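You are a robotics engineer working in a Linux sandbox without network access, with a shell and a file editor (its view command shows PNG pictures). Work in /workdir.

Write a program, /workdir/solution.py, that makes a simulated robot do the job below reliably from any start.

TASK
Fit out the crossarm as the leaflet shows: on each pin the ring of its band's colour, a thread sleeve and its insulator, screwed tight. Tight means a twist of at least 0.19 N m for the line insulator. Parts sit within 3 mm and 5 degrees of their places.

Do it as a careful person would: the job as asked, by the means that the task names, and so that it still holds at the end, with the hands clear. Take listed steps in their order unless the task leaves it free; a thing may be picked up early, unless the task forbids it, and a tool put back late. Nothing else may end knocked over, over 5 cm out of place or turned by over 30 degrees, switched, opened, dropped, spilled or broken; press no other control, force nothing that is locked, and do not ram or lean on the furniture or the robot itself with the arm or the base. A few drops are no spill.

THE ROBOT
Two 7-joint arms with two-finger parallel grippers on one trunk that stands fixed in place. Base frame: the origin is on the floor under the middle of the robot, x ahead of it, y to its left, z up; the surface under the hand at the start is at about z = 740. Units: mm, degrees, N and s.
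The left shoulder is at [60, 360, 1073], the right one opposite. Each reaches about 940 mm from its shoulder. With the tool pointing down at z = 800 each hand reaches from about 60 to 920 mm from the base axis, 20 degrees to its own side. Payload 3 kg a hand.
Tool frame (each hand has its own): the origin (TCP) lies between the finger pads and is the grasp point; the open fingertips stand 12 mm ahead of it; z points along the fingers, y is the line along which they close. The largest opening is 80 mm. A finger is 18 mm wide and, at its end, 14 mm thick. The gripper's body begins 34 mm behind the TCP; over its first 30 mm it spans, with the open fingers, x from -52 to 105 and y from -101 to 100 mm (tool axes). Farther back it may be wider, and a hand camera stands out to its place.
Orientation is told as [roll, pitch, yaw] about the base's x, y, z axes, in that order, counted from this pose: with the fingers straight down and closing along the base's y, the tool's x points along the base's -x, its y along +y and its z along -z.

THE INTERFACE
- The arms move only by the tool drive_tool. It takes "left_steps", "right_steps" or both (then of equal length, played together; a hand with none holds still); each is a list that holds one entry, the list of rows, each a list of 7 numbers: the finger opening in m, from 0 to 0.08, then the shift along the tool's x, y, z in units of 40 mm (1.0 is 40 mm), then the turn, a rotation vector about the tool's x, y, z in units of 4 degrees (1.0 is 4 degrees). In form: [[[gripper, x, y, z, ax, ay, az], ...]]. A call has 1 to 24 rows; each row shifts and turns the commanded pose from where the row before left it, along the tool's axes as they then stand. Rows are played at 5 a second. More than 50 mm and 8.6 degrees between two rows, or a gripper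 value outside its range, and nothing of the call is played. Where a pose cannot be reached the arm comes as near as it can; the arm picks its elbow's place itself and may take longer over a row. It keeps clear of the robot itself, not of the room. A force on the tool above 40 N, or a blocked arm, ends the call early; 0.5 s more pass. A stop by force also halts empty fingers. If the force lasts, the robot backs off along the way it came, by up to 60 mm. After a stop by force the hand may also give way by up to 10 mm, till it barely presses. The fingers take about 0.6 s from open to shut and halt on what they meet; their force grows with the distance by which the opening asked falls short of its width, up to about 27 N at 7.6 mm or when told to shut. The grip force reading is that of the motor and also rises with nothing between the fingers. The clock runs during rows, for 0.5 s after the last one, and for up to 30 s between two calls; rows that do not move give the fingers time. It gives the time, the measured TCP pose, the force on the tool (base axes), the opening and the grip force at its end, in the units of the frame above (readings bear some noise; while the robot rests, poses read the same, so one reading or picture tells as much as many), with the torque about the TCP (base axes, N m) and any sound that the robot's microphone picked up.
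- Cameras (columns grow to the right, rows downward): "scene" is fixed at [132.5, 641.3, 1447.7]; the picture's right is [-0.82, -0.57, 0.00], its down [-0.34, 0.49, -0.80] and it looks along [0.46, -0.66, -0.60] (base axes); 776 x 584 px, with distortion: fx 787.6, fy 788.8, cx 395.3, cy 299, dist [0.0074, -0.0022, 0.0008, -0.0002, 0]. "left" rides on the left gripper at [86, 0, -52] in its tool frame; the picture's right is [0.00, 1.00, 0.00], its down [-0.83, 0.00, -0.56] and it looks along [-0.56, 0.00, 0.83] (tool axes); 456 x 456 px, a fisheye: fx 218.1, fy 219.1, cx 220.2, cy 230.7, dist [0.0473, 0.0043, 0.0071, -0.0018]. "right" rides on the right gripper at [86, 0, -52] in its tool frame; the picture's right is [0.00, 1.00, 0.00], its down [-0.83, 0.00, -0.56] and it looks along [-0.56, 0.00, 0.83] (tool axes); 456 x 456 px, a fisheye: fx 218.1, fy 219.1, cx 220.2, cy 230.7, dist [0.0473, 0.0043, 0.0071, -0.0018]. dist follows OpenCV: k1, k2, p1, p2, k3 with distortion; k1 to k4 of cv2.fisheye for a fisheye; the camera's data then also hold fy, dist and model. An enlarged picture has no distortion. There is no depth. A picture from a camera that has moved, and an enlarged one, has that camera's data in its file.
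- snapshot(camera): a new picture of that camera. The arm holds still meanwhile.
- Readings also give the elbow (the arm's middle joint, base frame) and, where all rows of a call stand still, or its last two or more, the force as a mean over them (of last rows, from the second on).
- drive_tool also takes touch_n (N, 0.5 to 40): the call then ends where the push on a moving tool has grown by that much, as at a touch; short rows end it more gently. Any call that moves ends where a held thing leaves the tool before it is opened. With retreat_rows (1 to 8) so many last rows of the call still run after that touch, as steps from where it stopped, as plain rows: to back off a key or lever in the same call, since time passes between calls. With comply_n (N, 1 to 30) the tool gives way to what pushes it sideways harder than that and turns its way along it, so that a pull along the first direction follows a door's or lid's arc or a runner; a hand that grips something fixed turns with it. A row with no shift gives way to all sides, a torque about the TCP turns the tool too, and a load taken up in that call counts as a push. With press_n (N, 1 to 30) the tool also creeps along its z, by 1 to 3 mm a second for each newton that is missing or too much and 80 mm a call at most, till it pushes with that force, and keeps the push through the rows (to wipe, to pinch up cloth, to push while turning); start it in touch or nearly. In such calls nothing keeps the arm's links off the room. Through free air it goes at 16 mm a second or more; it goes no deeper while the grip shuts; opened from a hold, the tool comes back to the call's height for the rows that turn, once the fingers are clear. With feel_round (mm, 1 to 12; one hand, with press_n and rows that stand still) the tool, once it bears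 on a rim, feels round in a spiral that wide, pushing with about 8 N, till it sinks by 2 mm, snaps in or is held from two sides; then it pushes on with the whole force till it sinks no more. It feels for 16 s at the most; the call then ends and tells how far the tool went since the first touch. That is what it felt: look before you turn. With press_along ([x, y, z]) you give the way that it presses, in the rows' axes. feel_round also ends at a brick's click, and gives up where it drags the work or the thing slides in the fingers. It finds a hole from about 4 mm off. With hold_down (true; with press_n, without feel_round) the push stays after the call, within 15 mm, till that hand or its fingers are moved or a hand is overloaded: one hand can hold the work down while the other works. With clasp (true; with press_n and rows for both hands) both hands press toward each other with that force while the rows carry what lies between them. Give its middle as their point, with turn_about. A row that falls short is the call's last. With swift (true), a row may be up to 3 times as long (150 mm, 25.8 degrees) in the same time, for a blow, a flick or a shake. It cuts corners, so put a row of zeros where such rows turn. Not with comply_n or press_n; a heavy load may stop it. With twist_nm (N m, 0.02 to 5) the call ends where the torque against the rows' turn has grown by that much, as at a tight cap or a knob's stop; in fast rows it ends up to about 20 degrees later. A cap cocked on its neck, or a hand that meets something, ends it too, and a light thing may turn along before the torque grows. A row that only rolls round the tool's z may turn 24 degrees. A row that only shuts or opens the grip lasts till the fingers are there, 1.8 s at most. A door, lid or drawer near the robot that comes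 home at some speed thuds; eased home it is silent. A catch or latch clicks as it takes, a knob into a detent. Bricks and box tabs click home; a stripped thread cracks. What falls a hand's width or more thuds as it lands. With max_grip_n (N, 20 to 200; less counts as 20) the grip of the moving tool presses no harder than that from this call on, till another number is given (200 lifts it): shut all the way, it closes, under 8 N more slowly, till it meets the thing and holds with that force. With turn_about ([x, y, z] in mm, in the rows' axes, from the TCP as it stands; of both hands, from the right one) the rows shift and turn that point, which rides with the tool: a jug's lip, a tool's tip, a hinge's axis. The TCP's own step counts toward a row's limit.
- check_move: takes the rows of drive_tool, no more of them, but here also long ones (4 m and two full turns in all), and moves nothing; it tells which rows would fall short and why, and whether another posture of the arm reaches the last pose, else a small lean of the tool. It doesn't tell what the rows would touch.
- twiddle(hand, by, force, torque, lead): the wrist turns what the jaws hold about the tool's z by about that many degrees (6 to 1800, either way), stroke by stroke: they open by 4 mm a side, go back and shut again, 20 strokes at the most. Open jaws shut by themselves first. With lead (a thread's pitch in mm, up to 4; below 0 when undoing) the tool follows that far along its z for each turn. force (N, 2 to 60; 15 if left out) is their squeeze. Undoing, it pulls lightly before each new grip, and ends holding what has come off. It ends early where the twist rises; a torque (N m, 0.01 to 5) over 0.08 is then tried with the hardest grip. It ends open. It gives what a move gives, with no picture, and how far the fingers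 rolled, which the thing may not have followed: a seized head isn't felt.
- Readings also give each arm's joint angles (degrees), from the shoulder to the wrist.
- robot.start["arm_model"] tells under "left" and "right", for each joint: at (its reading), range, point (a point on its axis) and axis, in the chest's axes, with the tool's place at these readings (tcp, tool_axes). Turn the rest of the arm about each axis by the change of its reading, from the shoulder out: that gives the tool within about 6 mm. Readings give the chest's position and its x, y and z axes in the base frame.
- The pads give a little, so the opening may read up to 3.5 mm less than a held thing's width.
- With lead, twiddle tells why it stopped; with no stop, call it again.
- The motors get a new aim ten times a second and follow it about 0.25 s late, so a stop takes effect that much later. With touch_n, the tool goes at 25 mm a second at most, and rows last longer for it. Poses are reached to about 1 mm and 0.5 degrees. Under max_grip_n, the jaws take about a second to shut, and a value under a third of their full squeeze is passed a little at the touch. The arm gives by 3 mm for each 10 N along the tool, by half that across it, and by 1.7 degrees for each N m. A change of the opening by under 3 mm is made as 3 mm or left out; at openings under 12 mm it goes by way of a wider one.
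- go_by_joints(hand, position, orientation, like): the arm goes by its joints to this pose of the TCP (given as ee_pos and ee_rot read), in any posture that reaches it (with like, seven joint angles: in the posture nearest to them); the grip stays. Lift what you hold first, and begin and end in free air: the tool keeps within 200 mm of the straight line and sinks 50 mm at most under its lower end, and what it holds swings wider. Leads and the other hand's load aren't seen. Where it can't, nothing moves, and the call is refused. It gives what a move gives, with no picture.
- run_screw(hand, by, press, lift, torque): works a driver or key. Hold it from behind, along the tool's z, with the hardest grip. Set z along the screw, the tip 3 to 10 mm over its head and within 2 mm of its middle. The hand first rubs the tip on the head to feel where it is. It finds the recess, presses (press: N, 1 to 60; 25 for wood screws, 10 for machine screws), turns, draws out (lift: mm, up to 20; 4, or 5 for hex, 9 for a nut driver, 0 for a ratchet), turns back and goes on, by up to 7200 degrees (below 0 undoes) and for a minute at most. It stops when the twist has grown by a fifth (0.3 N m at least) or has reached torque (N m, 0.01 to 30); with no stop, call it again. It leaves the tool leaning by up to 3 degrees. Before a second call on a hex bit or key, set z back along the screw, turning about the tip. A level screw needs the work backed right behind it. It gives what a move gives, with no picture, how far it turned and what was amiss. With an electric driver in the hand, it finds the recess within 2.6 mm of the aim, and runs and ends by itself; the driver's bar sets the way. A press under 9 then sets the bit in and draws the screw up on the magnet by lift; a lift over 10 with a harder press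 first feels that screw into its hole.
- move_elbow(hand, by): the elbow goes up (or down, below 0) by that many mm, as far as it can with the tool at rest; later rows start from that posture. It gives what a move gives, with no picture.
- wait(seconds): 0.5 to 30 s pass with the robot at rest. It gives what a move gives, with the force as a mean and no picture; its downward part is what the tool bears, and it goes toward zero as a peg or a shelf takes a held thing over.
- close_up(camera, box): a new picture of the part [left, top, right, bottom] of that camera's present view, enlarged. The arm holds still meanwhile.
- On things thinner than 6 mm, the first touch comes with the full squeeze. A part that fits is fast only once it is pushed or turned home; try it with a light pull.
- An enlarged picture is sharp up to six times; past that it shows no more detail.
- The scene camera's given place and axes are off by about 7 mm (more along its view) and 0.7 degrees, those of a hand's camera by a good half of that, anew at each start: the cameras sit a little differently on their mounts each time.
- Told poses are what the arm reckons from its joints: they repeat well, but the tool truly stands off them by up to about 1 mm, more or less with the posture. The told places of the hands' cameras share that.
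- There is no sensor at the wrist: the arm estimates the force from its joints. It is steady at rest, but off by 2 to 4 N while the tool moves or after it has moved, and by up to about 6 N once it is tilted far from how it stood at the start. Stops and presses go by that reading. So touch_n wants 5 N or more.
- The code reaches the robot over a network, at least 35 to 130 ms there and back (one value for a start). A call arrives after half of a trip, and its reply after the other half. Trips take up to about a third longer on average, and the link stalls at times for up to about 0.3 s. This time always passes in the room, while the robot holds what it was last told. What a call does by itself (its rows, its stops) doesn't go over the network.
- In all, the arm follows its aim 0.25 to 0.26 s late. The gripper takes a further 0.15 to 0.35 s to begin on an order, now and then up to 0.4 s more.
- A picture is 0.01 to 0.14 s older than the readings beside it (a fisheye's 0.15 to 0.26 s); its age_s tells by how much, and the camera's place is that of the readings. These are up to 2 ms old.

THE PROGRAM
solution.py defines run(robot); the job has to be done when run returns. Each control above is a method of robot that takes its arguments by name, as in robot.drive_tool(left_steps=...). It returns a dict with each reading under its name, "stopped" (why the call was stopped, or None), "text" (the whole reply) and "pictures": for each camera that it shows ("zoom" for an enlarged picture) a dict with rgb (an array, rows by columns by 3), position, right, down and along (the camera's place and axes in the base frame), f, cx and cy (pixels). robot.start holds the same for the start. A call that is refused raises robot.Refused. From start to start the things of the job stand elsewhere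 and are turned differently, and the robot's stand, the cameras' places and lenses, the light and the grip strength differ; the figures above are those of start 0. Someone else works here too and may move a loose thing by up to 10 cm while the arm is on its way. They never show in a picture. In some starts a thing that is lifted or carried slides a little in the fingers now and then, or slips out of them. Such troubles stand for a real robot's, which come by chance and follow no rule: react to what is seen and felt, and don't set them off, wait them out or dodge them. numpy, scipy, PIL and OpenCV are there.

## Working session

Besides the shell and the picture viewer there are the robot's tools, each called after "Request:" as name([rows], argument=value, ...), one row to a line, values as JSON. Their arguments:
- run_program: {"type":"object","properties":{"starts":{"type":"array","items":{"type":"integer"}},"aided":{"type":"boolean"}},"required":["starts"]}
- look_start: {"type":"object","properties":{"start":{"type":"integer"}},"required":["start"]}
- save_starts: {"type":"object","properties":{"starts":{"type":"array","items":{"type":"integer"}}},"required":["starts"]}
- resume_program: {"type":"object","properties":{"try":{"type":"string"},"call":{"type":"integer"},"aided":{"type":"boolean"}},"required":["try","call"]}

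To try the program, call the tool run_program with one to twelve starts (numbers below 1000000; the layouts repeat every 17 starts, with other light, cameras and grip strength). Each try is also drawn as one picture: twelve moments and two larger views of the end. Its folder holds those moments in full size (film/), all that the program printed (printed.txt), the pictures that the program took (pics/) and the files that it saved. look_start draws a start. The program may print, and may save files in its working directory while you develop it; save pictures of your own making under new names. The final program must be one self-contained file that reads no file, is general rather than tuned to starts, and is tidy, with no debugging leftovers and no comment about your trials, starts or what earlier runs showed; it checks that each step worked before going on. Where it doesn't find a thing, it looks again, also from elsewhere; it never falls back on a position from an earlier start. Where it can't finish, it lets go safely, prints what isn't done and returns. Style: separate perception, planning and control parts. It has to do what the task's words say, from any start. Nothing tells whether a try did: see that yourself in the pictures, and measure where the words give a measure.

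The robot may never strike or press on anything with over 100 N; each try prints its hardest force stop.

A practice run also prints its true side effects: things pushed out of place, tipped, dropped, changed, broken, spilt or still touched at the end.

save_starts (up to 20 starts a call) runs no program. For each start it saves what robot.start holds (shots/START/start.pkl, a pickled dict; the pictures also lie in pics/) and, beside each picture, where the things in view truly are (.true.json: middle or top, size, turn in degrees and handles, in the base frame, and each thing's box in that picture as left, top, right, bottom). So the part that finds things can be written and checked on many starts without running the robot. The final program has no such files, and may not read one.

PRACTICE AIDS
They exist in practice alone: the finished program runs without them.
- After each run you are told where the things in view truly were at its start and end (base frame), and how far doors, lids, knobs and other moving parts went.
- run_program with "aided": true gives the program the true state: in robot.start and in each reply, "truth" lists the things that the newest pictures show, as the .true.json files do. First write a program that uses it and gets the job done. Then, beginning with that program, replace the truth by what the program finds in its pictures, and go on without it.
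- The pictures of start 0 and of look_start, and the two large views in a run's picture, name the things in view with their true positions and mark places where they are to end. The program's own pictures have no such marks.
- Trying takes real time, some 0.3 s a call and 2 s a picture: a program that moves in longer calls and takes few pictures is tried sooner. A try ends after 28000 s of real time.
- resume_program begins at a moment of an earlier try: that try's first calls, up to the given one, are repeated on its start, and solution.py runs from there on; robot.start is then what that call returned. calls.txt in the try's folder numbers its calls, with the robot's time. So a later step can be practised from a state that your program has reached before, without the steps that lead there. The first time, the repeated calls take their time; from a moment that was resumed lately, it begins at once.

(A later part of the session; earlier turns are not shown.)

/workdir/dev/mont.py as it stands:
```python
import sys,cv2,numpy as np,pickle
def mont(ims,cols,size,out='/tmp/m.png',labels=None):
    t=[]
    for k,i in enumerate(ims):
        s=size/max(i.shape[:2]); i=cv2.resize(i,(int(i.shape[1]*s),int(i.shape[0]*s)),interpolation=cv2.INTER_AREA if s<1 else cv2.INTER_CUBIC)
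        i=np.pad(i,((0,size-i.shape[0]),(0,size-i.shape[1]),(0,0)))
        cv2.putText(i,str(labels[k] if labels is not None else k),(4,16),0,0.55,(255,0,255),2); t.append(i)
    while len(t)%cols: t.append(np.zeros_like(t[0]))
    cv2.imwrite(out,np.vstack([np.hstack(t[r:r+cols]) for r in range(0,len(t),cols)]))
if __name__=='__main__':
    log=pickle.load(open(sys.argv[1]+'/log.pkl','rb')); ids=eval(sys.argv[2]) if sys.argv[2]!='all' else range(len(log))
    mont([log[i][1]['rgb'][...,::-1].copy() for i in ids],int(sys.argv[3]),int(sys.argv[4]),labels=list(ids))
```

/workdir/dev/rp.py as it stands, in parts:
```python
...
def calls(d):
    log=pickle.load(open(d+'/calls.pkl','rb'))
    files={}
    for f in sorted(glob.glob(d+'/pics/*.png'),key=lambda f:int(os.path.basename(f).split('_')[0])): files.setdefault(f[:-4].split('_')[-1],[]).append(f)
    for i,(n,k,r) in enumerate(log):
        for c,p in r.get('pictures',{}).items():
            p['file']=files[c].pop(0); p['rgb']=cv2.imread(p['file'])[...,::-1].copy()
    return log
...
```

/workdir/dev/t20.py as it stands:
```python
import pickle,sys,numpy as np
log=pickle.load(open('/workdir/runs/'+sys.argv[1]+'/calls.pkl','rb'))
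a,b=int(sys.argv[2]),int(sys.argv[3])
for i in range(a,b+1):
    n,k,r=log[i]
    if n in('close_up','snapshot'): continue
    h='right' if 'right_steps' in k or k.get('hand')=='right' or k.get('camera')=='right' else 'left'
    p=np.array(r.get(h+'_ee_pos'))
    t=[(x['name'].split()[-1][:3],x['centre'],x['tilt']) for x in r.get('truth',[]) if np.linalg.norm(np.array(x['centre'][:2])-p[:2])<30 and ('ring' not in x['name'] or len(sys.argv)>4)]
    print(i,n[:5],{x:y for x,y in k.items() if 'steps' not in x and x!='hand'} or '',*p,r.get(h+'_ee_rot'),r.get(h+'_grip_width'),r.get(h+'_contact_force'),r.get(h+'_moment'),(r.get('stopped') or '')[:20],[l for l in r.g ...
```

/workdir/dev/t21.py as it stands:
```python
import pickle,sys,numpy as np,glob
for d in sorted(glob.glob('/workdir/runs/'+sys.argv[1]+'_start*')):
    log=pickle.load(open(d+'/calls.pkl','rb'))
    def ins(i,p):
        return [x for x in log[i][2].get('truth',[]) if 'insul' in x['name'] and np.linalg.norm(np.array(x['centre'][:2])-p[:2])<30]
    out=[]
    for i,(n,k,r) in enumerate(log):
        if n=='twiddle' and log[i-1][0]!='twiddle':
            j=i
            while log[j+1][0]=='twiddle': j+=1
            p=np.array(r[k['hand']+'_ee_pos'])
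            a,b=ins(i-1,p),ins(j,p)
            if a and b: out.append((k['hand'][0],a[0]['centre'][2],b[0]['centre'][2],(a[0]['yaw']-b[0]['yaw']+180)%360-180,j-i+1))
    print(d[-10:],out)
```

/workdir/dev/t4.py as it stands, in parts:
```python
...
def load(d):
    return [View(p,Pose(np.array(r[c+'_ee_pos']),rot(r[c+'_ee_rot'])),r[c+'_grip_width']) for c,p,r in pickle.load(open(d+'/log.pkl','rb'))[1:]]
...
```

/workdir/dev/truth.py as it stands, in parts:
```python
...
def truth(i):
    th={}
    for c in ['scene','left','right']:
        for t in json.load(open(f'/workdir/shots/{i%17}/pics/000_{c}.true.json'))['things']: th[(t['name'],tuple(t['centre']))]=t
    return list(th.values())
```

Request:
run_program(starts=[8,10,11,12,13,14,15,16], aided=true)

```text
start 8: the program ran to its end; ended at 978 s after 343 calls; force stops 0; side effects: none; picture: runs/022_start8/film.png
truly, at the start (base frame, mm): phase ring middle [688.0, 150.0, 748.0], turned -165.0 degrees; thread sleeve middle [581.0, 9.0, 755.0], turned -94.0 degrees; phase ring middle [474.0, 161.0, 748.0], turned -84.0 degrees; thread sleeve middle [391.0, -31.0, 755.0], turned -2.0 degrees; phase ring middle [564.0, 411.0, 748.0], turned -41.0 degrees; thread sleeve middle [552.0, -109.0, 755.0], turned -90.0 degrees; phase ring middle [406.0, 55.0, 748.0], turned 23.0 degrees; thread sleeve middle [560.0, 205.0, 755.0], turned 156.0 degrees; line insulator middle [782.0, 498.0, 782.0], turned -89.0 degrees; line insulator middle [715.0, 35.0, 782.0], turned 52.0 degrees; line insulator middle [420.0, -169.0, 782.0], turned 67.0 degrees; line insulator middle [714.0, 246.0, 782.0], turned 177.0 degrees
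truly, at the end (base frame, mm): phase ring middle [621.0, 420.0, 806.0], turned -60.0 degrees; phase ring middle [620.0, 220.0, 806.0], turned -83.0 degrees; phase ring middle [620.0, 19.0, 806.0], turned -112.0 degrees; thread sleeve middle [620.0, -180.0, 867.0], turned -30.0 degrees; phase ring middle [621.0, -180.0, 806.0], turned -26.0 degrees; line insulator middle [620.0, 420.0, 866.0], turned -96.0 degrees; line insulator middle [620.0, 220.0, 866.0], turned 20.0 degrees; line insulator middle [620.0, 20.0, 866.0], turned 92.0 degrees; line insulator middle [620.0, -180.0, 866.0], turned 72.0 degrees
done

start 10: the program ran to its end; ended at 937 s after 323 calls; force stops 0; side effects: none; picture: runs/022_start10/film.png
truly, at the start (base frame, mm): phase ring middle [501.0, -294.0, 748.0], turned 110.0 degrees; thread sleeve middle [696.0, -4.0, 755.0], turned -70.0 degrees; phase ring middle [653.0, 107.0, 748.0], turned -164.0 degrees; thread sleeve middle [522.0, 233.0, 755.0], turned 61.0 degrees; phase ring middle [680.0, -134.0, 748.0], turned -142.0 degrees; thread sleeve middle [532.0, 101.0, 755.0], turned -125.0 degrees; phase ring middle [450.0, 8.0, 748.0], turned -161.0 degrees; thread sleeve middle [680.0, -330.0, 755.0], turned 10.0 degrees; line insulator middle [442.0, 142.0, 782.0], turned -10.0 degrees; line insulator middle [690.0, -242.0, 782.0], turned 83.0 degrees; line insulator middle [804.0, -375.0, 782.0], turned 29.0 degrees; line insulator middle [704.0, 343.0, 782.0], turned -98.0 degrees; leaflet middle [866.0, -35.0, 873.0], turned -90.0 degrees
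truly, at the end (base frame, mm): phase ring middle [571.0, 270.0, 806.0], turned -129.0 degrees; phase ring middle [571.0, 70.0, 806.0], turned 134.0 degrees; phase ring middle [571.0, -131.0, 806.0], turned 148.0 degrees; line insulator middle [570.0, 270.0, 866.0], turned 5.0 degrees; line insulator middle [570.0, 70.0, 866.0], turned 103.0 degrees; line insulator middle [570.0, -130.0, 866.0], turned 49.0 degrees; line insulator middle [570.0, -330.0, 866.0], turned 159.0 degrees
done

start 11: the program ran to its end; ended at 1103 s after 478 calls; force stops 0; side effects: none; picture: runs/022_start11/film.png
truly, at the start (base frame, mm): phase ring middle [658.0, 18.0, 748.0], turned 101.0 degrees; thread sleeve middle [556.0, -187.0, 755.0], turned 113.0 degrees; phase ring middle [523.0, 67.0, 748.0], turned 101.0 degrees; thread sleeve middle [427.0, -160.0, 755.0], turned 170.0 degrees; phase ring middle [416.0, -28.0, 748.0], turned -132.0 degrees; thread sleeve middle [579.0, -387.0, 755.0], turned 46.0 degrees; phase ring middle [520.0, -110.0, 748.0], turned -52.0 degrees; thread sleeve middle [654.0, -145.0, 755.0], turned -5.0 degrees; line insulator middle [757.0, 332.0, 782.0], turned -75.0 degrees; line insulator middle [719.0, -287.0, 782.0], turned -86.0 degrees; line insulator middle [767.0, -444.0, 782.0], turned 47.0 degrees; line insulator middle [695.0, 226.0, 782.0], turned -94.0 degrees
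truly, at the end (base frame, mm): phase ring middle [658.0, 18.0, 748.0], turned 101.0 degrees; phase ring middle [620.0, 19.0, 806.0], turned 17.0 degrees; phase ring middle [620.0, -180.0, 806.0], turned -165.0 degrees; thread sleeve middle [449.0, 280.0, 755.0], turned 113.0 degrees; line insulator middle [757.0, 332.0, 782.0], turned -75.0 degrees; line insulator middle [620.0, 20.0, 866.0], turned -67.0 degrees; line insulator middle [620.0, -180.0, 866.0], turned 69.0 degrees; line insulator middle [620.0, -380.0, 866.0], turned 164.0 degrees
setback: no yellow ring was found that can be taken
setback: no yellow ring was found that can be taken
setback: no yellow ring was found that can be taken
setback: no yellow ring was found that can be taken
setback: no yellow ring was found that can be taken
setback: no yellow ring was found that can be taken
setback: no yellow ring was found that can be taken
setback: no yellow ring was found that can be taken
setback: no yellow ring was found that can be taken
not done: the ring on the yellow pin, the sleeve on the yellow pin, the insulator on the yellow pin

start 12: the program ran to its end; ended at 932 s after 327 calls; force stops 1, the hardest at 40 N; side effects: none; picture: runs/022_start12/film.png
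truly, at the start (base frame, mm): phase ring middle [715.0, 82.0, 748.0], turned -48.0 degrees; thread sleeve middle [457.0, 45.0, 755.0], turned -40.0 degrees; phase ring middle [695.0, 149.0, 748.0], turned -8.0 degrees; thread sleeve middle [585.0, 121.0, 755.0], turned 90.0 degrees; phase ring middle [666.0, 479.0, 748.0], turned 1.0 degrees; thread sleeve middle [754.0, 14.0, 755.0], turned 32.0 degrees; phase ring middle [832.0, -244.0, 748.0], turned -111.0 degrees; thread sleeve middle [575.0, 218.0, 755.0], turned -72.0 degrees; line insulator middle [728.0, 332.0, 782.0], turned 8.0 degrees; line insulator middle [727.0, -179.0, 782.0], turned 157.0 degrees; line insulator middle [490.0, -55.0, 782.0], turned 23.0 degrees; line insulator middle [525.0, 423.0, 782.0], turned 173.0 degrees; leaflet middle [910.0, 109.0, 873.0], turned -90.0 degrees
truly, at the end (base frame, mm): phase ring middle [619.0, 420.0, 806.0], turned 90.0 degrees; phase ring middle [620.0, 220.0, 806.0], turned -65.0 degrees; phase ring middle [620.0, 19.0, 806.0], turned 65.0 degrees; phase ring middle [620.0, -180.0, 806.0], turned 162.0 degrees; line insulator middle [620.0, 420.0, 866.0], turned 25.0 degrees; line insulator middle [620.0, 20.0, 866.0], turned -164.0 degrees; line insulator middle [620.0, 220.0, 866.0], turned 55.0 degrees; line insulator middle [620.0, -180.0, 866.0], turned 175.0 degrees
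setback: the fingers did not get the ring
done

start 13: the program ran to its end; ended at 927 s after 328 calls; force stops 0; side effects: none; picture: runs/022_start13/film.png
truly, at the start (base frame, mm): phase ring middle [729.0, -64.0, 748.0], turned -51.0 degrees; thread sleeve middle [497.0, 65.0, 755.0], turned -110.0 degrees; phase ring middle [536.0, 403.0, 748.0], turned 43.0 degrees; thread sleeve middle [788.0, -131.0, 755.0], turned -109.0 degrees; phase ring middle [579.0, 180.0, 748.0], turned 160.0 degrees; thread sleeve middle [560.0, 50.0, 755.0], turned 76.0 degrees; phase ring middle [743.0, 22.0, 748.0], turned 37.0 degrees; thread sleeve middle [541.0, 120.0, 755.0], turned -125.0 degrees; line insulator middle [776.0, 492.0, 782.0], turned 6.0 degrees; line insulator middle [379.0, -117.0, 782.0], turned 146.0 degrees; line insulator middle [817.0, -247.0, 782.0], turned 48.0 degrees; line insulator middle [727.0, 241.0, 782.0], turned -91.0 degrees; leaflet middle [896.0, 112.0, 873.0], turned -88.0 degrees
truly, at the end (base frame, mm): phase ring middle [620.0, 221.0, 806.0], turned 0.0 degrees; thread sleeve middle [620.0, -181.0, 867.0], turned -122.0 degrees; phase ring middle [620.0, 19.0, 806.0], turned 67.0 degrees; phase ring middle [621.0, -180.0, 806.0], turned -61.0 degrees; line insulator middle [620.0, 420.0, 866.0], turned -9.0 degrees; line insulator middle [620.0, 220.0, 866.0], turned -162.0 degrees; line insulator middle [620.0, 20.0, 866.0], turned 64.0 degrees; line insulator middle [620.0, -180.0, 866.0], turned 93.0 degrees
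done

start 14: the program ran to its end; ended at 951 s after 326 calls; force stops 0; side effects: none; picture: runs/022_start14/film.png
truly, at the start (base frame, mm): phase ring middle [491.0, -17.0, 748.0], turned -85.0 degrees; thread sleeve middle [617.0, 16.0, 755.0], turned -60.0 degrees; phase ring middle [651.0, 167.0, 748.0], turned -72.0 degrees; thread sleeve middle [405.0, 143.0, 755.0], turned 47.0 degrees; phase ring middle [524.0, 166.0, 748.0], turned 56.0 degrees; thread sleeve middle [533.0, 92.0, 755.0], turned -173.0 degrees; phase ring middle [450.0, -131.0, 748.0], turned 40.0 degrees; thread sleeve middle [684.0, 37.0, 755.0], turned -14.0 degrees; line insulator middle [725.0, 434.0, 782.0], turned -54.0 degrees; line insulator middle [680.0, -112.0, 782.0], turned -57.0 degrees; line insulator middle [840.0, -231.0, 782.0], turned -120.0 degrees; line insulator middle [441.0, 351.0, 782.0], turned 106.0 degrees
truly, at the end (base frame, mm): phase ring middle [570.0, 369.0, 806.0], turned -121.0 degrees; phase ring middle [570.0, 170.0, 806.0], turned 53.0 degrees; phase ring middle [570.0, -31.0, 806.0], turned -4.0 degrees; phase ring middle [570.0, -230.0, 806.0], turned 75.0 degrees; line insulator middle [570.0, 370.0, 866.0], turned -54.0 degrees; line insulator middle [570.0, 170.0, 866.0], turned -44.0 degrees; line insulator middle [570.0, -30.0, 866.0], turned -85.0 degrees; line insulator middle [570.0, -230.0, 866.0], turned -86.0 degrees
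done

start 15: the program ran to its end; ended at 938 s after 341 calls; force stops 0; side effects: none; picture: runs/022_start15/film.png
truly, at the start (base frame, mm): phase ring middle [536.0, 34.0, 748.0], turned -81.0 degrees; thread sleeve middle [464.0, 65.0, 755.0], turned 87.0 degrees; phase ring middle [448.0, 225.0, 748.0], turned 50.0 degrees; thread sleeve middle [545.0, 122.0, 755.0], turned 51.0 degrees; phase ring middle [541.0, -79.0, 748.0], turned 31.0 degrees; thread sleeve middle [489.0, -252.0, 755.0], turned -137.0 degrees; phase ring middle [684.0, 29.0, 748.0], turned -1.0 degrees; thread sleeve middle [514.0, -137.0, 755.0], turned -5.0 degrees; line insulator middle [691.0, 339.0, 782.0], turned 145.0 degrees; line insulator middle [749.0, -87.0, 782.0], turned 105.0 degrees; line insulator middle [740.0, -294.0, 782.0], turned -37.0 degrees; line insulator middle [720.0, 112.0, 782.0], turned -79.0 degrees
truly, at the end (base frame, mm): phase ring middle [620.0, 320.0, 806.0], turned -123.0 degrees; thread sleeve middle [620.0, 120.0, 867.0], turned 84.0 degrees; phase ring middle [620.0, 120.0, 806.0], turned 27.0 degrees; thread sleeve middle [620.0, 320.0, 867.0], turned 36.0 degrees; phase ring middle [620.0, -80.0, 806.0], turned 83.0 degrees; thread sleeve middle [620.0, -280.0, 867.0], turned -121.0 degrees; phase ring middle [620.0, -280.0, 806.0], turned 64.0 degrees; thread sleeve middle [620.0, -80.0, 867.0], turned -3.0 degrees; line insulator middle [620.0, 320.0, 866.0], turned 125.0 degrees; line insulator middle [620.0, 120.0, 866.0], turned 146.0 degrees; line insulator middle [620.0, -80.0, 866.0], turned 0.0 degrees; line insulator middle [620.0, -280.0, 866.0], turned -150.0 degrees
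done

start 16: the program ran to its end; ended at 919 s after 336 calls; force stops 2, the hardest at 42 N; side effects: none; picture: runs/022_start16/film.png
truly, at the start (base frame, mm): phase ring middle [484.0, -84.0, 748.0], turned 90.0 degrees; thread sleeve middle [710.0, -44.0, 755.0], turned 179.0 degrees; phase ring middle [510.0, 87.0, 748.0], turned -153.0 degrees; thread sleeve middle [682.0, 12.0, 755.0], turned 22.0 degrees; phase ring middle [414.0, 112.0, 748.0], turned 62.0 degrees; thread sleeve middle [455.0, -198.0, 755.0], turned 39.0 degrees; phase ring middle [611.0, -85.0, 748.0], turned 22.0 degrees; thread sleeve middle [665.0, -376.0, 755.0], turned 95.0 degrees; line insulator middle [678.0, 361.0, 782.0], turned 96.0 degrees; line insulator middle [686.0, -241.0, 782.0], turned -149.0 degrees; line insulator middle [339.0, -196.0, 782.0], turned -71.0 degrees; line insulator middle [773.0, 250.0, 782.0], turned -175.0 degrees
truly, at the end (base frame, mm): phase ring middle [569.0, 270.0, 806.0], turned -162.0 degrees; phase ring middle [570.0, 70.0, 806.0], turned 119.0 degrees; phase ring middle [569.0, -130.0, 806.0], turned 29.0 degrees; line insulator middle [570.0, 270.0, 866.0], turned 75.0 degrees; line insulator middle [570.0, -130.0, 866.0], turned -139.0 degrees; line insulator middle [570.0, 70.0, 866.0], turned -45.0 degrees; line insulator middle [570.0, -330.0, 866.0], turned 80.0 degrees
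setback: the insulator is not home yet
done
```

```bash
cd /workdir/dev; python3 t21.py 022; for s in 8 10 11 12 13 14 15 16; do echo == $s; grep -E "MOVED|check|TROUBLE|drawn up|felt|examine2|no move|force on" ../runs/022_start$s/debug.txt | cut -c1-250; done; head -8 ../runs/022_start11/debug.txt | cut -c1-900
```

```text
22_start10 [('l', 878.0, 866.0, -2.0, 2), ('l', 878.0, 866.0, -1.0, 2), ('r', 878.0, 866.0, 0.0, 2), ('r', 878.0, 866.0, -2.0, 2)]
22_start11 [('l', 878.0, 866.0, -1.0, 2), ('r', 878.0, 866.0, -1.0, 2), ('r', 878.0, 866.0, -3.0, 2)]
22_start12 [('l', 878.0, 866.0, 0.0, 2), ('l', 878.0, 866.0, -1.0, 2), ('l', 878.0, 866.0, -1.0, 2), ('r', 878.0, 866.0, -3.0, 2)]
22_start13 [('l', 878.0, 866.0, -1.0, 2), ('l', 878.0, 866.0, 0.0, 2), ('l', 878.0, 866.0, -1.0, 2), ('r', 878.0, 866.0, -2.0, 2)]
22_start14 [('l', 878.0, 866.0, -2.0, 2), ('l', 878.0, 866.0, -1.0, 2), ('r', 878.0, 866.0, -2.0, 2), ('r', 878.0, 866.0, -3.0, 2)]
22_start15 [('l', 878.0, 866.0, -5.0, 1), ('l', 878.0, 866.0, -2.0, 2), ('r', 878.0, 866.0, -3.0, 1), ('r', 878.0, 866.0, -4.0, 2)]
22_start16 [('l', 878.0, 866.0, -3.0, 2), ('l', 878.0, 866.0, -1.0, 2), ('r', 878.0, 866.0, -3.0, 2), ('r', 878.0, 874.0, -40.0, 2), ('r', 874.0, 866.0, 38.0, 1)]
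022_start8 [('l', 878.0, 866.0, 1.0, 2), ('l', 878.0, 866.0, 0.0, 2), ('l', 878.0, 866.0, -3.0, 2), ('r', 878.0, 866.0, 0.0, 2)]
== 8
== 10
[100] examine2 [ 680.31 -133.09  748.  ] [0. 0. 1.] 0.66 T:[-0.3, -0.9, 0.0]/0
== 11
[179] TROUBLE work_on ['yellow', 'ring'] no yellow ring was found that can be taken 
[197] TROUBLE work_on ['yellow', 'ring'] no yellow ring was found that can be taken 
[216] TROUBLE work_on ['yellow', 'ring'] no yellow ring was found that can be taken 
[234] TROUBLE work_on ['yellow', 'ring'] no yellow ring was found that can be taken 
[252] TROUBLE work_on ['yellow', 'ring'] no yellow ring was found that can be taken 
[271] TROUBLE work_on ['yellow', 'ring'] no yellow ring was found that can be taken 
[289] TROUBLE work_on ['yellow', 'ring'] no yellow ring was found that can be taken 
[307] TROUBLE work_on ['yellow', 'ring'] no yellow ring was found that can be taken 
[326] TROUBLE work_on ['yellow', 'ring'] no yellow ring was found that can be taken 
== 12
[64] TROUBLE work_on ['yellow', 'ring'] the fingers did not get the ring 
[260] twiddle ['time_s: 603.5', 'stops so far: 1, the hardest at 40 N', 'stopped: the force on the tool passed its limit at 40 N (the readings are from after the stop); the commanded pose is now the measured one', 'fingers rolled: 720.0', 'strokes: 5
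== 13
== 14
[173] felt sleeve -0.3 [ 0.4 -0.7  1.2]
[269] hold brown 0.66 [-1.08 -0.01  5.28] 0 MOVED T:[-0.1, -0.6, 0.1]/0 0
[309] felt insulator 6.81 [-1.6 -0.4 -2.6]
== 15
[102] hold red 0.69 [-0.01  0.01  3.  ] 0 MOVED T:[-0.0, -1.3, -4.6]/0 0
[131] examine2 [684.63  29.38 748.  ] [0. 0. 1.] 0.64 T:[-0.6, -0.4, 0.0]/0
== 16
[143] felt sleeve 0.1 [ 2.2  0.4 -0.4]
[314] twiddle ['time_s: 830.3', 'stops so far: 2, the hardest at 42 N', 'stopped: the force on the tool passed its limit at 40 N (the readings are from after the stop); the commanded pose is now the measured one', 'fingers rolled: 320.0', 'strokes: 3
[319] TROUBLE work_on ['blue', 'insulator'] the insulator is not home yet 
[36] calibrate [ 2.38 -0.95 -7.7   0.27 -0.14 -0.12 -0.42 -0.62  4.18 -0.66  2.25 -0.45
  0.42] 0.83
[56] calibrate [ 3.5   2.41  0.95 -0.1  -0.64  0.39 -0.72 -1.29  6.89 -1.16  4.34 -1.12
  2.58] 0.83
[56] parts [('brown', [765.0, -444.0], 0.68), ('brown', [716.0, -287.0], 0.67), ('brown', [757.0, 333.0], 0.59), ('white', [696.0, 227.0], 0.53), ('orange', [578.0, -387.0], 0.81), ('orange', [555.0, -189.0], 0.8), ('orange', [426.0, -161.0], 0.79), ('orange', [653.0, -144.0], 0.47), ('yellow', [658.0, 16.0], 0.53), ('green', [523.0, 66.0], 0.8), ('red', [415.0, -29.0], 0.77), ('blue', [518.0, -112.0], 0.8)]
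[59] examine green [-1.07 -1.6   0.  ] [523.64  67.34 748.  ] 0.97 T:[-0.6, -0.3, 0.0]/0
[64] pick left green 0.42 35.1 [-0.04 -0.04  0.2 ] 0 0 aside T:[0.4, -0.3, 0.0]/0
[66] hold green 0.79 [-0. -0.  0.] 0  T:[-0.8, -0.5, -0.3]/0 0
```

View /workdir/runs/022_start11/film.png

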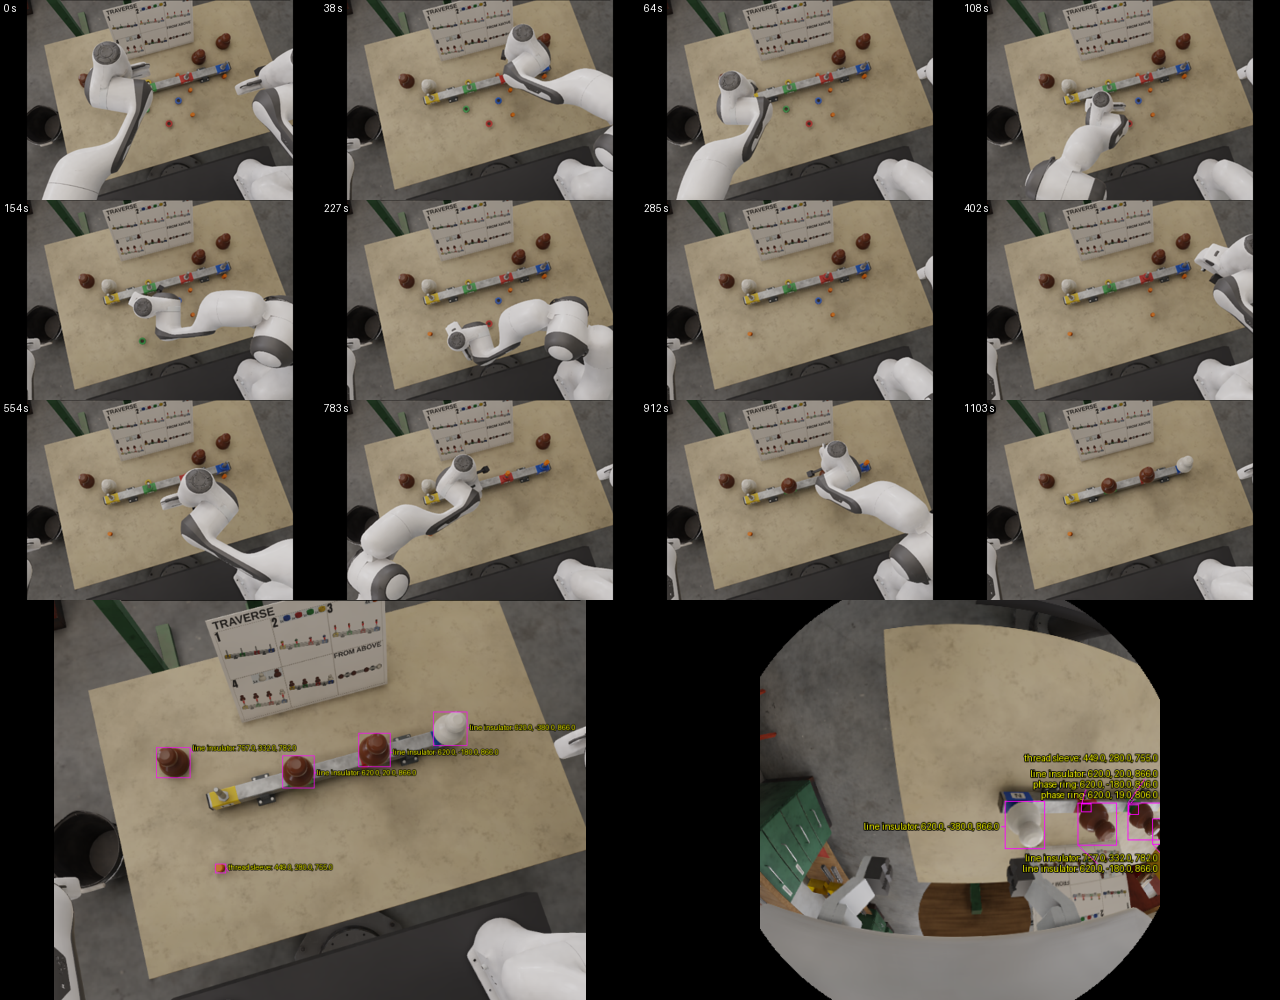

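```bash
cd /workdir/dev && cat t9.py; cat t30.py; cat truth.py | head -60
```

```text
from rp import *
BAR={2:(620,20),0:(570,-30),3:(570,70),5:(670,-130),9:(670,-30),12:(620,120),14:(570,70)}
def bench_of(s):
    T=truth(s); x,y=BAR[s]
    pins=[Pin(c,Pose(np.array([x,y+300-200*i,740.]),turn(UP,-90))) for i,c in enumerate(BAND_COLOURS)]
    for p in pins:
        for h in HANDS:
            if strain(h,tool_pose(at_height(p.place(),ABOVE_PIN+90),middle_yaw(h,p.place())))<np.inf: p.seen_by[h]=p.pose
    b=Bench(pins); cols={'phase ring':list(BAND_COLOURS),'thread sleeve':['orange']*4}
    ins=['brown']*3+['white']
    for t in T:
        if t['name']=='leaflet': b.leaflet=Pose(np.array([t['centre'][0]-96,t['centre'][1],740.]))
        elif t['name'] in cols or 'insulator' in t['name']:
            c=cols.get(t['name'],ins).pop(0); b.parts.append(Part(c,resting(KIND_OF[c],np.array(t['centre']))))
    return b
def simulate(b,verbose=False):
    out=[]
    for kind in STEPS:
        for pin in b.pins:
            for go in range(5):
                if kind in pin.done: break
                moves=next((m for p in candidates(b,pin,kind) for m in plans(b,p,pin) if m),None)
                if moves is None: out.append('FAIL'); break
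                g=moves[0]
                out.append('%s%.0f/%.0f/%.0f%s'%(g.hand[0],g.cost,angle_between(g.grip.axis,-UP),angle_between(g.release.axis,-UP),'' if g.pin else 'R'+g.part.colour[0]+'E'*int(g.by_its_ends)))
                b.parts.remove(g.part)
                if g.pin: pin.mounted.append(kind); pin.done.append(kind)
                else: b.parts.append(settled(g))
    return out
for s in BAR if __name__=="__main__" else []:
    t0=time.time(); print(s,' '.join(simulate(bench_of(s))),round(time.time()-t0,1))
from t9 import *
rng=np.random.default_rng(int(sys.argv[1]))
T0=time.time()
while time.time()-T0<float(sys.argv[2]):
    s=rng.choice(list(BAR)); b=bench_of(s)
    kind,tilt=[('sleeve',90),('sleeve',90),('sleeve',90),('insulator',104),('insulator',104),('ring',90),('sleeve',180)][rng.integers(7)]
    step=STEPS.index(kind); pin=b.pins[rng.integers(4)]
    for p in b.pins:
        p.done=list(STEPS[:step+(b.pins.index(p)<b.pins.index(pin))]); p.mounted=list(p.done)
    b.parts=[p for p in b.parts if STEPS.index(p.kind)>step]
    while True:
        place=at_height(pin.place(),0)+[rng.uniform(-250,200),np.clip(rng.normal(0,170),-300,300),0]
        part=Part(pin.colour_for(kind),resting(kind,place,tilt,rng.uniform(0,360)))
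        if Terrain(b.pieces()).headroom(at_height(place,741)+np.vstack(part.pieces())*[1,1,0]-place*[1,1,0],0)>0: break
    b.parts.append(part); out=[]; t0=time.time(); d0=(part.middle-b.bar.origin)[:2].round(),round(bearing(part.pose.axis)),round(b.leaflet.origin[0]-part.middle[0]) if b.leaflet else None
    for go in range(4):
        moves=next((m for p in candidates(b,pin,kind) for m in plans(b,p,pin) if m),None)
        if moves is None: out.append('FAIL'); break
        g=moves[0]
        out.append('%s%.0f/%.0f/%.0f%s'%(g.hand[0],g.cost,angle_between(g.grip.axis,-UP),angle_between(g.release.axis,-UP),'' if g.pin else 'R'+g.part.colour[0]+'E'*int(g.by_its_ends)))
        b.parts.remove(g.part)
        if g.pin: break
        b.parts.append(settled(g))
    print(s,kind,tilt,pin.colour,*d0,' '.join(out),round(time.time()-t0),flush=True)
import json,numpy as np
def truth(i):
    th={}
    for c in ['scene','left','right']:
        for t in json.load(open(f'/workdir/shots/{i%17}/pics/000_{c}.true.json'))['things']: th[(t['name'],tuple(t['centre']))]=t
    return list(th.values())
```

```bash
cd /workdir/dev && python3 - <<'E'
from truth import *
BAR={2:(620,20),0:(570,-30),3:(570,70),5:(670,-130),9:(670,-30),12:(620,120),14:(570,70),8:(620,120),10:(570,-30),11:(620,-80),13:(620,120),15:(620,20),16:(570,-30)}
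for s in range(17):
    T=truth(s)
    print(s,BAR.get(s),[(t['name'].split()[-1][:3],t['centre'][:2]) for t in T if t['name']=='leaflet' or (s in BAR and abs(t['centre'][0]-BAR[s][0])<(75 if 'ins' in t['name'] else 50))],len(T))
E
grep -h "truly, at the end" -r ../runs/021* 2>/dev/null | head -3; ls ../runs/022_start11 ../runs | head -80
```

```text
0 (570, -30) [('sle', [528.0, -49.0]), ('sle', [537.0, 73.0]), ('lea', [864.0, -30.0])] 13
1 None [] 12
2 (620, 20) [('rin', [661.0, -56.0]), ('ins', [578.0, -383.0]), ('lea', [914.0, 20.0])] 13
3 (570, 70) [('rin', [525.0, 51.0]), ('lea', [852.0, 17.0])] 13
4 None [] 12
5 (670, -130) [('sle', [621.0, 190.0]), ('ins', [646.0, -568.0]), ('ins', [733.0, -146.0])] 12
6 None [] 12
7 None [] 12
8 (620, 120) [('sle', [581.0, 9.0])] 12
9 (670, -30) [('rin', [632.0, 77.0]), ('sle', [711.0, -105.0]), ('ins', [737.0, -355.0])] 12
10 (570, -30) [('sle', [522.0, 233.0]), ('sle', [532.0, 101.0]), ('lea', [866.0, -35.0])] 13
11 (620, -80) [('rin', [658.0, 18.0]), ('sle', [579.0, -387.0]), ('sle', [654.0, -145.0])] 12
12 (620, 120) [('sle', [585.0, 121.0]), ('rin', [666.0, 479.0]), ('sle', [575.0, 218.0]), ('lea', [910.0, 109.0])] 13
13 (620, 120) [('rin', [579.0, 180.0]), ('lea', [896.0, 112.0])] 13
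14 (570, 70) [('sle', [617.0, 16.0]), ('rin', [524.0, 166.0]), ('sle', [533.0, 92.0])] 12
15 (620, 20) [('ins', [691.0, 339.0])] 12
16 (570, -30) [('rin', [611.0, -85.0])] 12
../runs:
002_start2
003_start2
004_start2
005_start2
006_start2
007_start2
008_start2
009_start2
010_start2
011_start0
011_start12
011_start14
011_start3
011_start5
011_start9
012_start0
012_start13
012_start7
013_start3
014_start3
014_start5
015_start5
016_start3
017_start0
017_start1
017_start2
017_start3
017_start4
017_start5
018_start3
019_start3
020_start3
021_start1
021_start6
021_start7
021_start9
022_start10
022_start11
022_start12
022_start13
022_start14
022_start15
022_start16
022_start8

../runs/022_start11:
calls.pkl
calls.txt
debug.txt
film
film.png
pics
printed.txt
solution.py
```

```bash
cd /workdir/dev && python3 t20.py 022_start12 258 263 | cut -c1-300; python3 t20.py 022_start16 308 316 | cut -c1-300;  python3 - <<'E'
import pickle,glob,numpy as np
for d in sorted(glob.glob('/workdir/runs/02[12]*')):
    log=pickle.load(open(d+'/calls.pkl','rb'))
    for i,(n,k,r) in enumerate(log):
        if n=='twiddle' and log[i-1][0]!='twiddle':
            h=k['hand']; p=log[i-1][2]
            ex=[l.split(': ')[-1][:26] for l in r['text'].split('\n') if l.startswith(('stopped','fingers','strokes'))]
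            print(d[-7:],i,h[0],np.round(p[h+'_ee_pos'][:2]),np.round(p[h+'_joint angles']).astype(int),np.round(r[h+'_joint angles']).astype(int),round(r['time_s']-p['time_s']),ex)
print(log[0][2]['arm_model']['right'])
E
```

```text
258 drive  620.2 220.6 903.0 [0.0, 0.0, -58.8] 49.9 [-0.6, 0.1, 0.8] [-0.03, 0.11, -0.12]   [('sle', [620.0, 220.0, 867.0], 0), ('ins', [620.0, 220.0, 878.0], 0)]
259 drive  620.2 220.6 903.0 [0.0, 0.0, -58.8] 72.9 [-0.5, 0.2, 0.8] [-0.07, 0.12, -0.1]   [('sle', [620.0, 220.0, 867.0], 0), ('ins', [620.0, 220.0, 878.0], 0)]
260 twidd {'by': 1080.0, 'force': 25, 'torque': 0.5, 'lead': 4.0} 620.4 220.3 895.1 [0.0, -0.4, -59.6] 49.9 [-0.5, 0.1, 0.3] [-0.12, -0.04, -0.28] the force on the too  [('sle', [620.0, 220.0, 867.0], 0), ('ins', [620.0, 220.0, 870.0], 0)]
261 twidd {'by': 1080.0, 'force': 25, 'torque': 0.5, 'lead': 4.0} 620.3 220.3 891.7 [0.1, -0.2, 177.0] 75.2 [0.5, -0.3, -0.5] [-0.04, 0.11, -0.03] the twist at the wri  [('sle', [620.0, 220.0, 867.0], 0), ('ins', [620.0, 220.0, 866.0], 0)]
262 drive  620.3 220.3 891.6 [0.1, -0.2, 177.0] 72.2 [0.4, -0.2, -0.5] [-0.02, 0.12, -0.01]   [('sle', [620.0, 220.0, 867.0], 0), ('ins', [620.0, 220.0, 866.0], 0)]
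263 drive  620.3 221.1 931.6 [0.2, -0.2, 177.0] 72.2 [-0.1, -0.9, -1.2] [0.04, -0.02, -0.13]   [('sle', [620.0, 220.0, 867.0], 0), ('ins', [620.0, 220.0, 866.0], 0)]
308 drive  569.4 -328.8 953.5 [0.2, -0.1, 44.5] 72.1 [0.7, -2.6, 0.1] [0.34, 0.09, 0.08]   [('sle', [569.0, -330.0, 867.0], 0), ('ins', [570.0, -330.0, 878.0], 0)]
310 drive  569.4 -328.7 941.9 [0.2, -0.1, 48.5] 72.1 [-1.2, -0.8, 0.6] [0.11, -0.1, 0.1]   [('sle', [569.0, -330.0, 867.0], 0), ('ins', [570.0, -330.0, 878.0], 0)]
311 drive {'touch_n': 8.0} 570.3 -329.0 903.0 [0.1, -0.1, 48.4] 72.1 [-1.3, -3.0, -1.2] [0.21, -0.16, 0.11]   [('sle', [569.0, -330.0, 867.0], 0), ('ins', [570.0, -330.0, 878.0], 0)]
312 drive  570.4 -329.0 902.6 [0.0, 0.1, 48.4] 49.6 [-1.1, -2.6, -0.7] [0.25, -0.18, 0.11]   [('sle', [569.0, -330.0, 867.0], 0), ('ins', [570.0, -330.0, 878.0], 0)]
313 drive  570.4 -329.0 902.5 [0.0, 0.1, 48.4] 72.8 [-1.5, -2.6, -0.7] [0.21, -0.2, 0.14]   [('sle', [569.0, -330.0, 867.0], 0), ('ins', [570.0, -330.0, 878.0], 0)]
314 twidd {'by': 1080.0, 'force': 25, 'torque': 0.5, 'lead': 4.0} 570.4 -328.8 898.3 [-0.9, -0.2, 88.0] 49.6 [0.1, -0.8, -0.6] [0.11, 0.01, -0.1] the force on the too  [('sle', [569.0, -330.0, 867.0], 0), ('ins', [570.0, -330.0, 874.0], 0)]
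315 twidd {'by': 1080.0, 'force': 25, 'torque': 0.5, 'lead': 4.0} 570.4 -328.8 898.7 [-0.9, -0.2, 88.0] 49.6 [-0.5, -1.5, -0.4] [0.14, -0.07, -0.09] the grip shut on not  [('sle', [569.0, -330.0, 867.0], 0), ('ins', [570.0, -330.0, 874.0], 0)]
316 drive  570.4 -328.8 898.7 [-0.9, -0.2, 88.0] 72.8 [0.1, -1.2, -0.5] [0.12, 0.15, -0.08]   [('sle', [569.0, -330.0, 867.0], 0), ('ins', [570.0, -330.0, 874.0], 0)]
_start1 217 l [571. 420.] [ -8  10   1 134   0  36 -45] [ -24   12   17  135   -7   35 -190] 70 ['1050.0', '7']
_start1 243 l [570. 219.] [  1  12  14 132  -5  37 -41] [ -62   75   88  125  -79   80 -202] 64 ['588.0', '9']
_start1 272 r [570.  20.] [  0  34  40 106 -28  50 -27] [ 36  28   0 107   0  46  97] 68 ['1040.0', '7']
_start1 300 r [ 569. -179.] [ 12  13   8 129  -3  38 -43] [ 25  14  -6 129   3  37 104] 68 ['1050.0', '7']
_start6 218 l [620. 320.] [ -1  16   6 125  -2  39 -43] [ -36   23   41  124  -24   42 -209] 66 ['1080.0', '7']
_start6 245 r [620. 120.] [ 25  47  21  77 -18  60 -36] [ 46  45  -7  79   6  56 102] 66 ['1050.0', '7']
_start6 270 r [620. -81.] [ 11  26  17 110 -10  45 -38] [ 59  32 -35 109  25  46 119] 67 ['1080.0', '7']
_start6 312 r [ 620. -280.] [ 22  17 -14 124   6  40 -49] [ 49  23 -41 123  24  40 119] 67 ['1080.0', '7']
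_start7 233 l [620. 270.] [  5  17   4 124  -2  40 -44] [ -31   24   41  122  -23   42 -210] 67 ['1080.0', '7']
_start7 261 r [619.  70.] [ 14  42  30  88 -24  57 -32] [ 43  40  -7  88   6  54 113] 65 ['1060.0', '7']
_start7 288 r [ 621. -130.] [  5  23  18 115 -10  43 -38] [ 31  24  -9 116   4  40 103] 66 ['1050.0', '7']
_start7 314 r [ 621. -330.] [ 14  16 -11 124   5  40 -49] [ 32  20 -29 124  16  40  70] 75 ['1031.0', '8', 'the twist at the wrist ros']
_start9 217 l [671. 271.] [ 12  24  -4 112   2  44 -47] [ -30   33   41  111  -28   46 -207] 66 ['1080.0', '7']
_start9 264 r [670.  72.] [ 13  52  33  72 -28  64 -32] [ 17  50  26  74 -23  60 -64] 49 ['the force on the tool pass', '690.0', '5']
_start9 282 r [670.  72.] [ 21  49  21  73 -18  60 -36] [ 21  50  21  74 -19  60 -54] 37 ['385.0', '5', 'the twist at the wrist ros']
_start9 305 r [ 669. -129.] [  7  30  15 104 -10  48 -39] [ 34  31 -14 104  10  46 119] 66 ['1070.0', '7']
_start9 342 r [ 670. -329.] [ -6  23   9 114  -5  44 -42] [ 39  30 -38 113  26  45 119] 67 ['1080.0', '7']
start10 220 l [570. 270.] [  4  10   6 134  -1  36 -44] [ -16   13   26  133  -12   36 -187] 69 ['1050.0', '7']
start10 249 l [570.  70.] [-11  26  42 118 -25  45 -28] [ -24   36   57  117  -41   50 -198] 69 ['1080.0', '7']
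start10 276 r [ 570. -130.] [  8  16  16 125  -7  40 -41] [ 29  17  -5 125   2  38 104] 70 ['1050.0', '7']
start10 317 r [ 571. -331.] [  0   9   4 135  -1  36 -44] [ 13  10  -9 136   2  34 104] 69 ['1050.0', '7']
start11 395 l [621.  20.] [ -1  36  36 102 -26  51 -29] [ -12   45   51  100  -41   56 -201] 66 ['1080.0', '7']
start11 426 r [ 621. -181.] [  3  20  15 119  -8  42 -40] [ 27  21  -9 119   4  40 103] 66 ['1050.0', '7']
start11 472 r [ 620. -380.] [ 21  17 -23 125  10  40 -52] [ 40  23 -43 124  24  41 119] 66 ['1080.0', '7']
start12 234 l [620. 421.] [-27  17  21 124 -10  40 -38] [ -47   24   41  123  -24   41 -209] 70 ['1080.0', '7']
start12 260 l [620. 221.] [ -7  19  21 121 -11  41 -38] [ -4  20  18 121  -9  40 -40] 51 ['the force on the tool pass', '720.0', '5']
start12 291 l [620.  21.] [-18  49  60 100 -49  61 -17] [ -14   45   53  101  -43   56 -200] 68 ['1080.0', '7']
start12 321 r [ 620. -179.] [  6  20  12 119  -6  42 -41] [ 27  21 -10 119   5  40 102] 70 ['1050.0', '7']
start13 229 l [619. 419.] [-10  16   4 125  -2  39 -43] [ -50   25   44  123  -26   42 -208] 71 ['1080.0', '7']
start13 259 l [620. 220.] [-12  20  26 121 -14  41 -36] [ -32   28   47  120  -31   44 -205] 70 ['1080.0', '7']
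start13 288 l [619.  20.] [ -4  37  40 102 -29  52 -27] [ -13   45   52  100  -42   56 -201] 72 ['1080.0', '7']
start13 322 r [ 620. -180.] [ -3  21  21 119 -11  42 -37] [ 26  21  -8 119   4  41 103] 70 ['1050.0', '7']
start14 219 l [570. 371.] [ -8   9   6 135  -2  36 -44] [ -22   11   21  135   -6   35 -192] 66 ['1050.0', '7']
start14 254 l [570. 169.] [ -3  15  24 128  -9  39 -38] [ -26   22   46  128  -24   40 -209] 66 ['1080.0', '7']
start14 287 r [570. -29.] [ -4  28  39 114 -24  46 -29] [ 33  24   0 114  -1  42  96] 66 ['1040.0', '7']
start14 320 r [ 570. -229.] [ 18  11  -3 132   1  37 -46] [ 23  12  -8 132   4  35 102] 65 ['1050.0', '7']
start15 252 l [621. 320.] [ -5  16  10 124  -4  39 -42] [ -26   20   30  124  -16   39 -154] 80 ['1031.0', '8', 'the twist at the wrist ros']
start15 282 l [620. 120.] [-31  41  60 111 -44  54 -18] [ -28   40   56  112  -42   52 -198] 70 ['1080.0', '7']
start15 311 r [620. -79.] [  2  28  27 109 -17  46 -34] [ 49  29 -24 110  16  44  64] 80 ['1032.0', '8', 'the twist at the wrist ros']
start15 335 r [ 621. -279.] [ 36  19 -28 123  13  40 -54] [ 50  24 -42 124  25  40 119] 70 ['1080.0', '7']
start16 220 l [570. 270.] [ -3  10  13 134  -4  36 -42] [ -19   13   28  134  -11   36 -187] 70 ['1050.0', '7']
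start16 244 l [569.  71.] [  5  21  26 119 -13  42 -36] [ -20   33   52  117  -35   48 -202] 68 ['1080.0', '7']
start16 272 r [ 570. -128.] [-16  21  41 124 -20  42 -31] [ 22  17   2 125   0  39  96] 68 ['1040.0', '7']
start16 314 r [ 570. -329.] [-31  11  34 135 -11  36 -37] [-24  10  27 136  -8  34 -79] 26 ['the force on the tool pass', '320.0', '3']
start16 331 r [ 570. -329.] [-21  10  24 135  -7  35 -40] [ -9  11  12 135  -4  34 -47] 65 ['760.0', '7', 'the twist at the wrist ros']
_start8 255 l [621. 421.] [-18  17  12 124  -5  39 -42] [ -48   24   42  124  -25   41 -209] 70 ['1080.0', '7']
_start8 279 l [620. 220.] [ -7  20  21 121 -11  41 -38] [ -30   27   45  121  -30   43 -205] 69 ['1080.0', '7']
_start8 307 l [620.  21.] [ 12  32  22 102 -15  49 -36] [  -9   42   47  101  -37   54 -193] 70 ['1070.0', '7']
_start8 337 r [ 620. -179.] [-11  23  30 118 -17  43 -34] [ 23  21  -5 120   2  39  95] 69 ['1040.0', '7']
{'at': [18.23, 0.75, 7.75, 110.14, -0.18, 69.1, 25.99], 'range': [[-164.0, 164.0], [-99.0, 99.0], [-164.0, 164.0], [6.0, 174.0], [-164.0, 164.0], [-33.0, 179.0], [-209.0, 119.0]], 'point': [[60.0, -360.0, 0.0], [60.0, -360.0, 0.0], [64.0, -358.7, 316.0], [138.1, -322.6, 314.9], [487.0, -152.5, 255.1], [487.0, -152.5, 255.1], [566.2, -113.9, 148.1]], 'axis': [[0.0, 0.0, 1.0], [-0.3128, 0.9498, 0.0], [0.0125, 0.0041, 0.9999], [-0.438, 0.899, 0.0018], [0.8396, 0.4097, -0.3565], [-0.4389, 0.8985, -0.0011], [0.0007, -0.0009, -1.0]], 'slides': [False, False, False, False, False, False, False], 'tcp': [566.3, -114.0, 48.1], 'tool_axes': [[-1.0, -0.0009, -0.0007], [-0.0009, 1.0, -0.0009], [0.0007, -0.0009, -1.0]]}
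```

```bash
cd /workdir/dev && cat rp.py; grep -E "^\[(26[5-9]|27[0-9]|30[0-9]|31[0-9])\]" ../runs/022_start14/debug.txt | cut -c1-200;  grep -h " hold " ../runs/02[12]*/debug.txt | awk '{print $3,$4}' | sort | awk '{a[$1]=a[$1]" "$2} END{for(k in a) print k,a[k]}'
```

```text
import glob,pickle,time,sys,os
from mont import mont
from truth import truth
def DBG(*a): pass
def TRUE(*a): pass
for f in sorted(glob.glob('/workdir/dev/src/*.py')): exec(compile(open(f).read(),f,'exec'))
np.set_printoptions(precision=2,suppress=True,linewidth=170)
def rot(rpy): return Rotation.from_euler('xyz',rpy,degrees=True).as_matrix()@TOOL_DOWN
def calls(d):
    log=pickle.load(open(d+'/calls.pkl','rb'))
    files={}
    for f in sorted(glob.glob(d+'/pics/*.png'),key=lambda f:int(os.path.basename(f).split('_')[0])): files.setdefault(f[:-4].split('_')[-1],[]).append(f)
    for i,(n,k,r) in enumerate(log):
        for c,p in r.get('pictures',{}).items():
            p['file']=files[c].pop(0); p['rgb']=cv2.imread(p['file'])[...,::-1].copy()
    return log
def views_of(d,mounts=None):
    out={};tc={}
    for i,(n,k,r) in enumerate(calls(d)):
        if 'left_ee_pos' in r: last=r
        if n in('snapshot','close_up') and k['camera']!='scene':
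            h=k['camera'];p=list(r['pictures'].values())[0]
            v=View(p,Pose(np.array(last[h+'_ee_pos']),rot(last[h+'_ee_rot'])),last[h+'_grip_width'],mounts[h] if mounts else np.zeros(6),tc.get(h) if n=='close_up' else None)
            tc[h]=v.table_colour; v.hand=h; v.call=i; out[i]=v
    return out
COL={'yellow':(0,255,255),'green':(0,255,0),'blue':(255,0,0),'red':(0,0,255),'orange':(0,140,255),'brown':(20,50,120),'white':(255,255,255),'table':(60,90,90)}
def classes(v):
    o=np.zeros_like(v.rgb)
    for k in list(COL)[::-1]: o[v.looks_like(k)>.5]=COL[k]
    return o
def bgr(v): return v.rgb[...,::-1].copy()
def draw(im,v,pieces,col=(255,0,255)):
    cv2.drawContours(im,cv2.findContours(v.silhouette(pieces).astype(np.uint8),cv2.RETR_LIST,1)[0],-1,col,1); return im
import re
def mounts_of(d):
    t=open(d+'/debug.txt').read()
    ms=re.findall(r'calibrate \[([^\]]*)\]',t)
    ms=[np.array(m.split(),float)[:6] for m in ms]
    return {'right':ms[0],'left':ms[-1]}
def dbg(d,key):
    return [(int(l[1:l.index(']')]),l.strip()) for l in open(d+'/debug.txt') if l.startswith('[') and l.split(' ',1)[1].startswith(key)]
def holds(name):
    for o in pickle.load(open('/workdir/dev/holds_%s.pkl'%name,'rb')):
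        p,a,b,w,m,tc=o['view']; yield {**o,'view':View(p,Pose(a,b),w,m,tc),'hold':Pose(*o['hold'])}
[267] pick right brown 4.33 49.5 [0.37 0.1  0.5 ] 10 10 pin T:[-0.3, -0.5, 0.5]/0
[269] hold brown 0.66 [-1.08 -0.01  5.28] 0 MOVED T:[-0.1, -0.6, 0.1]/0 0
[271] hold brown 0.74 [-0. -0.  0.] 0  T:[-0.5, -2.3, 5.4]/0 0
[276] lowered insulator False -2.08 [ 0.   2.9 -2.6]
[300] pick left white 4.65 49.5 [-0.09 -0.34 -0.1 ] 10 10 pin T:[0.4, -0.5, 0.5]/0
[303] hold white 0.61 [0.99 0.   0.17] 0  T:[0.6, 0.3, -0.7]/0 0
[308] lowered insulator True 20.79 [-1.3  0.  -3.2]
[309] felt insulator 6.81 [-1.6 -0.4 -2.6]
[315] on pin q 0.56
[315] on pin insulator 12.5 T:[-0.2, -0.8, 12.5]/0
[318] pick right white 0.0 49.2 [ 0.25  0.28 -0.3 ] 0 None aside T:[-0.2, -0.8, 0.0]/0
orange  0.51 0.52 0.52 0.53 0.53 0.53 0.54 0.54 0.55 0.55 0.56 0.56 0.56 0.57 0.57 0.57 0.58 0.58 0.59 0.59 0.6 0.6 0.61 0.62 0.62 0.62 0.63 0.63 0.64 0.64 0.65 0.65 0.66 0.67 0.67 0.68 0.69 0.69 0.7 0.71 0.71 0.72 0.72 0.72 0.74 0.74 0.75 0.76 0.77
brown  0.59 0.61 0.61 0.62 0.62 0.62 0.63 0.64 0.64 0.65 0.65 0.65 0.66 0.66 0.66 0.66 0.66 0.66 0.66 0.67 0.67 0.68 0.68 0.68 0.68 0.68 0.68 0.69 0.69 0.69 0.69 0.7 0.7 0.7 0.71 0.74
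red  0.63 0.64 0.69 0.7 0.72 0.75 0.76 0.79 0.79 0.8 0.8 0.81 0.81
yellow  0.73 0.76 0.77 0.78 0.78 0.79 0.79 0.79 0.8 0.8 0.8
white  0.28 0.28 0.29 0.33 0.36 0.37 0.39 0.43 0.43 0.44 0.44 0.54 0.59 0.59 0.6 0.61 0.65 0.69 0.69 0.7 0.74
green  0.76 0.77 0.77 0.78 0.79 0.79 0.79 0.8 0.8 0.8 0.8 0.8 0.8
blue  0.65 0.68 0.69 0.72 0.75 0.76 0.76 0.77 0.78 0.79 0.8 0.8
```

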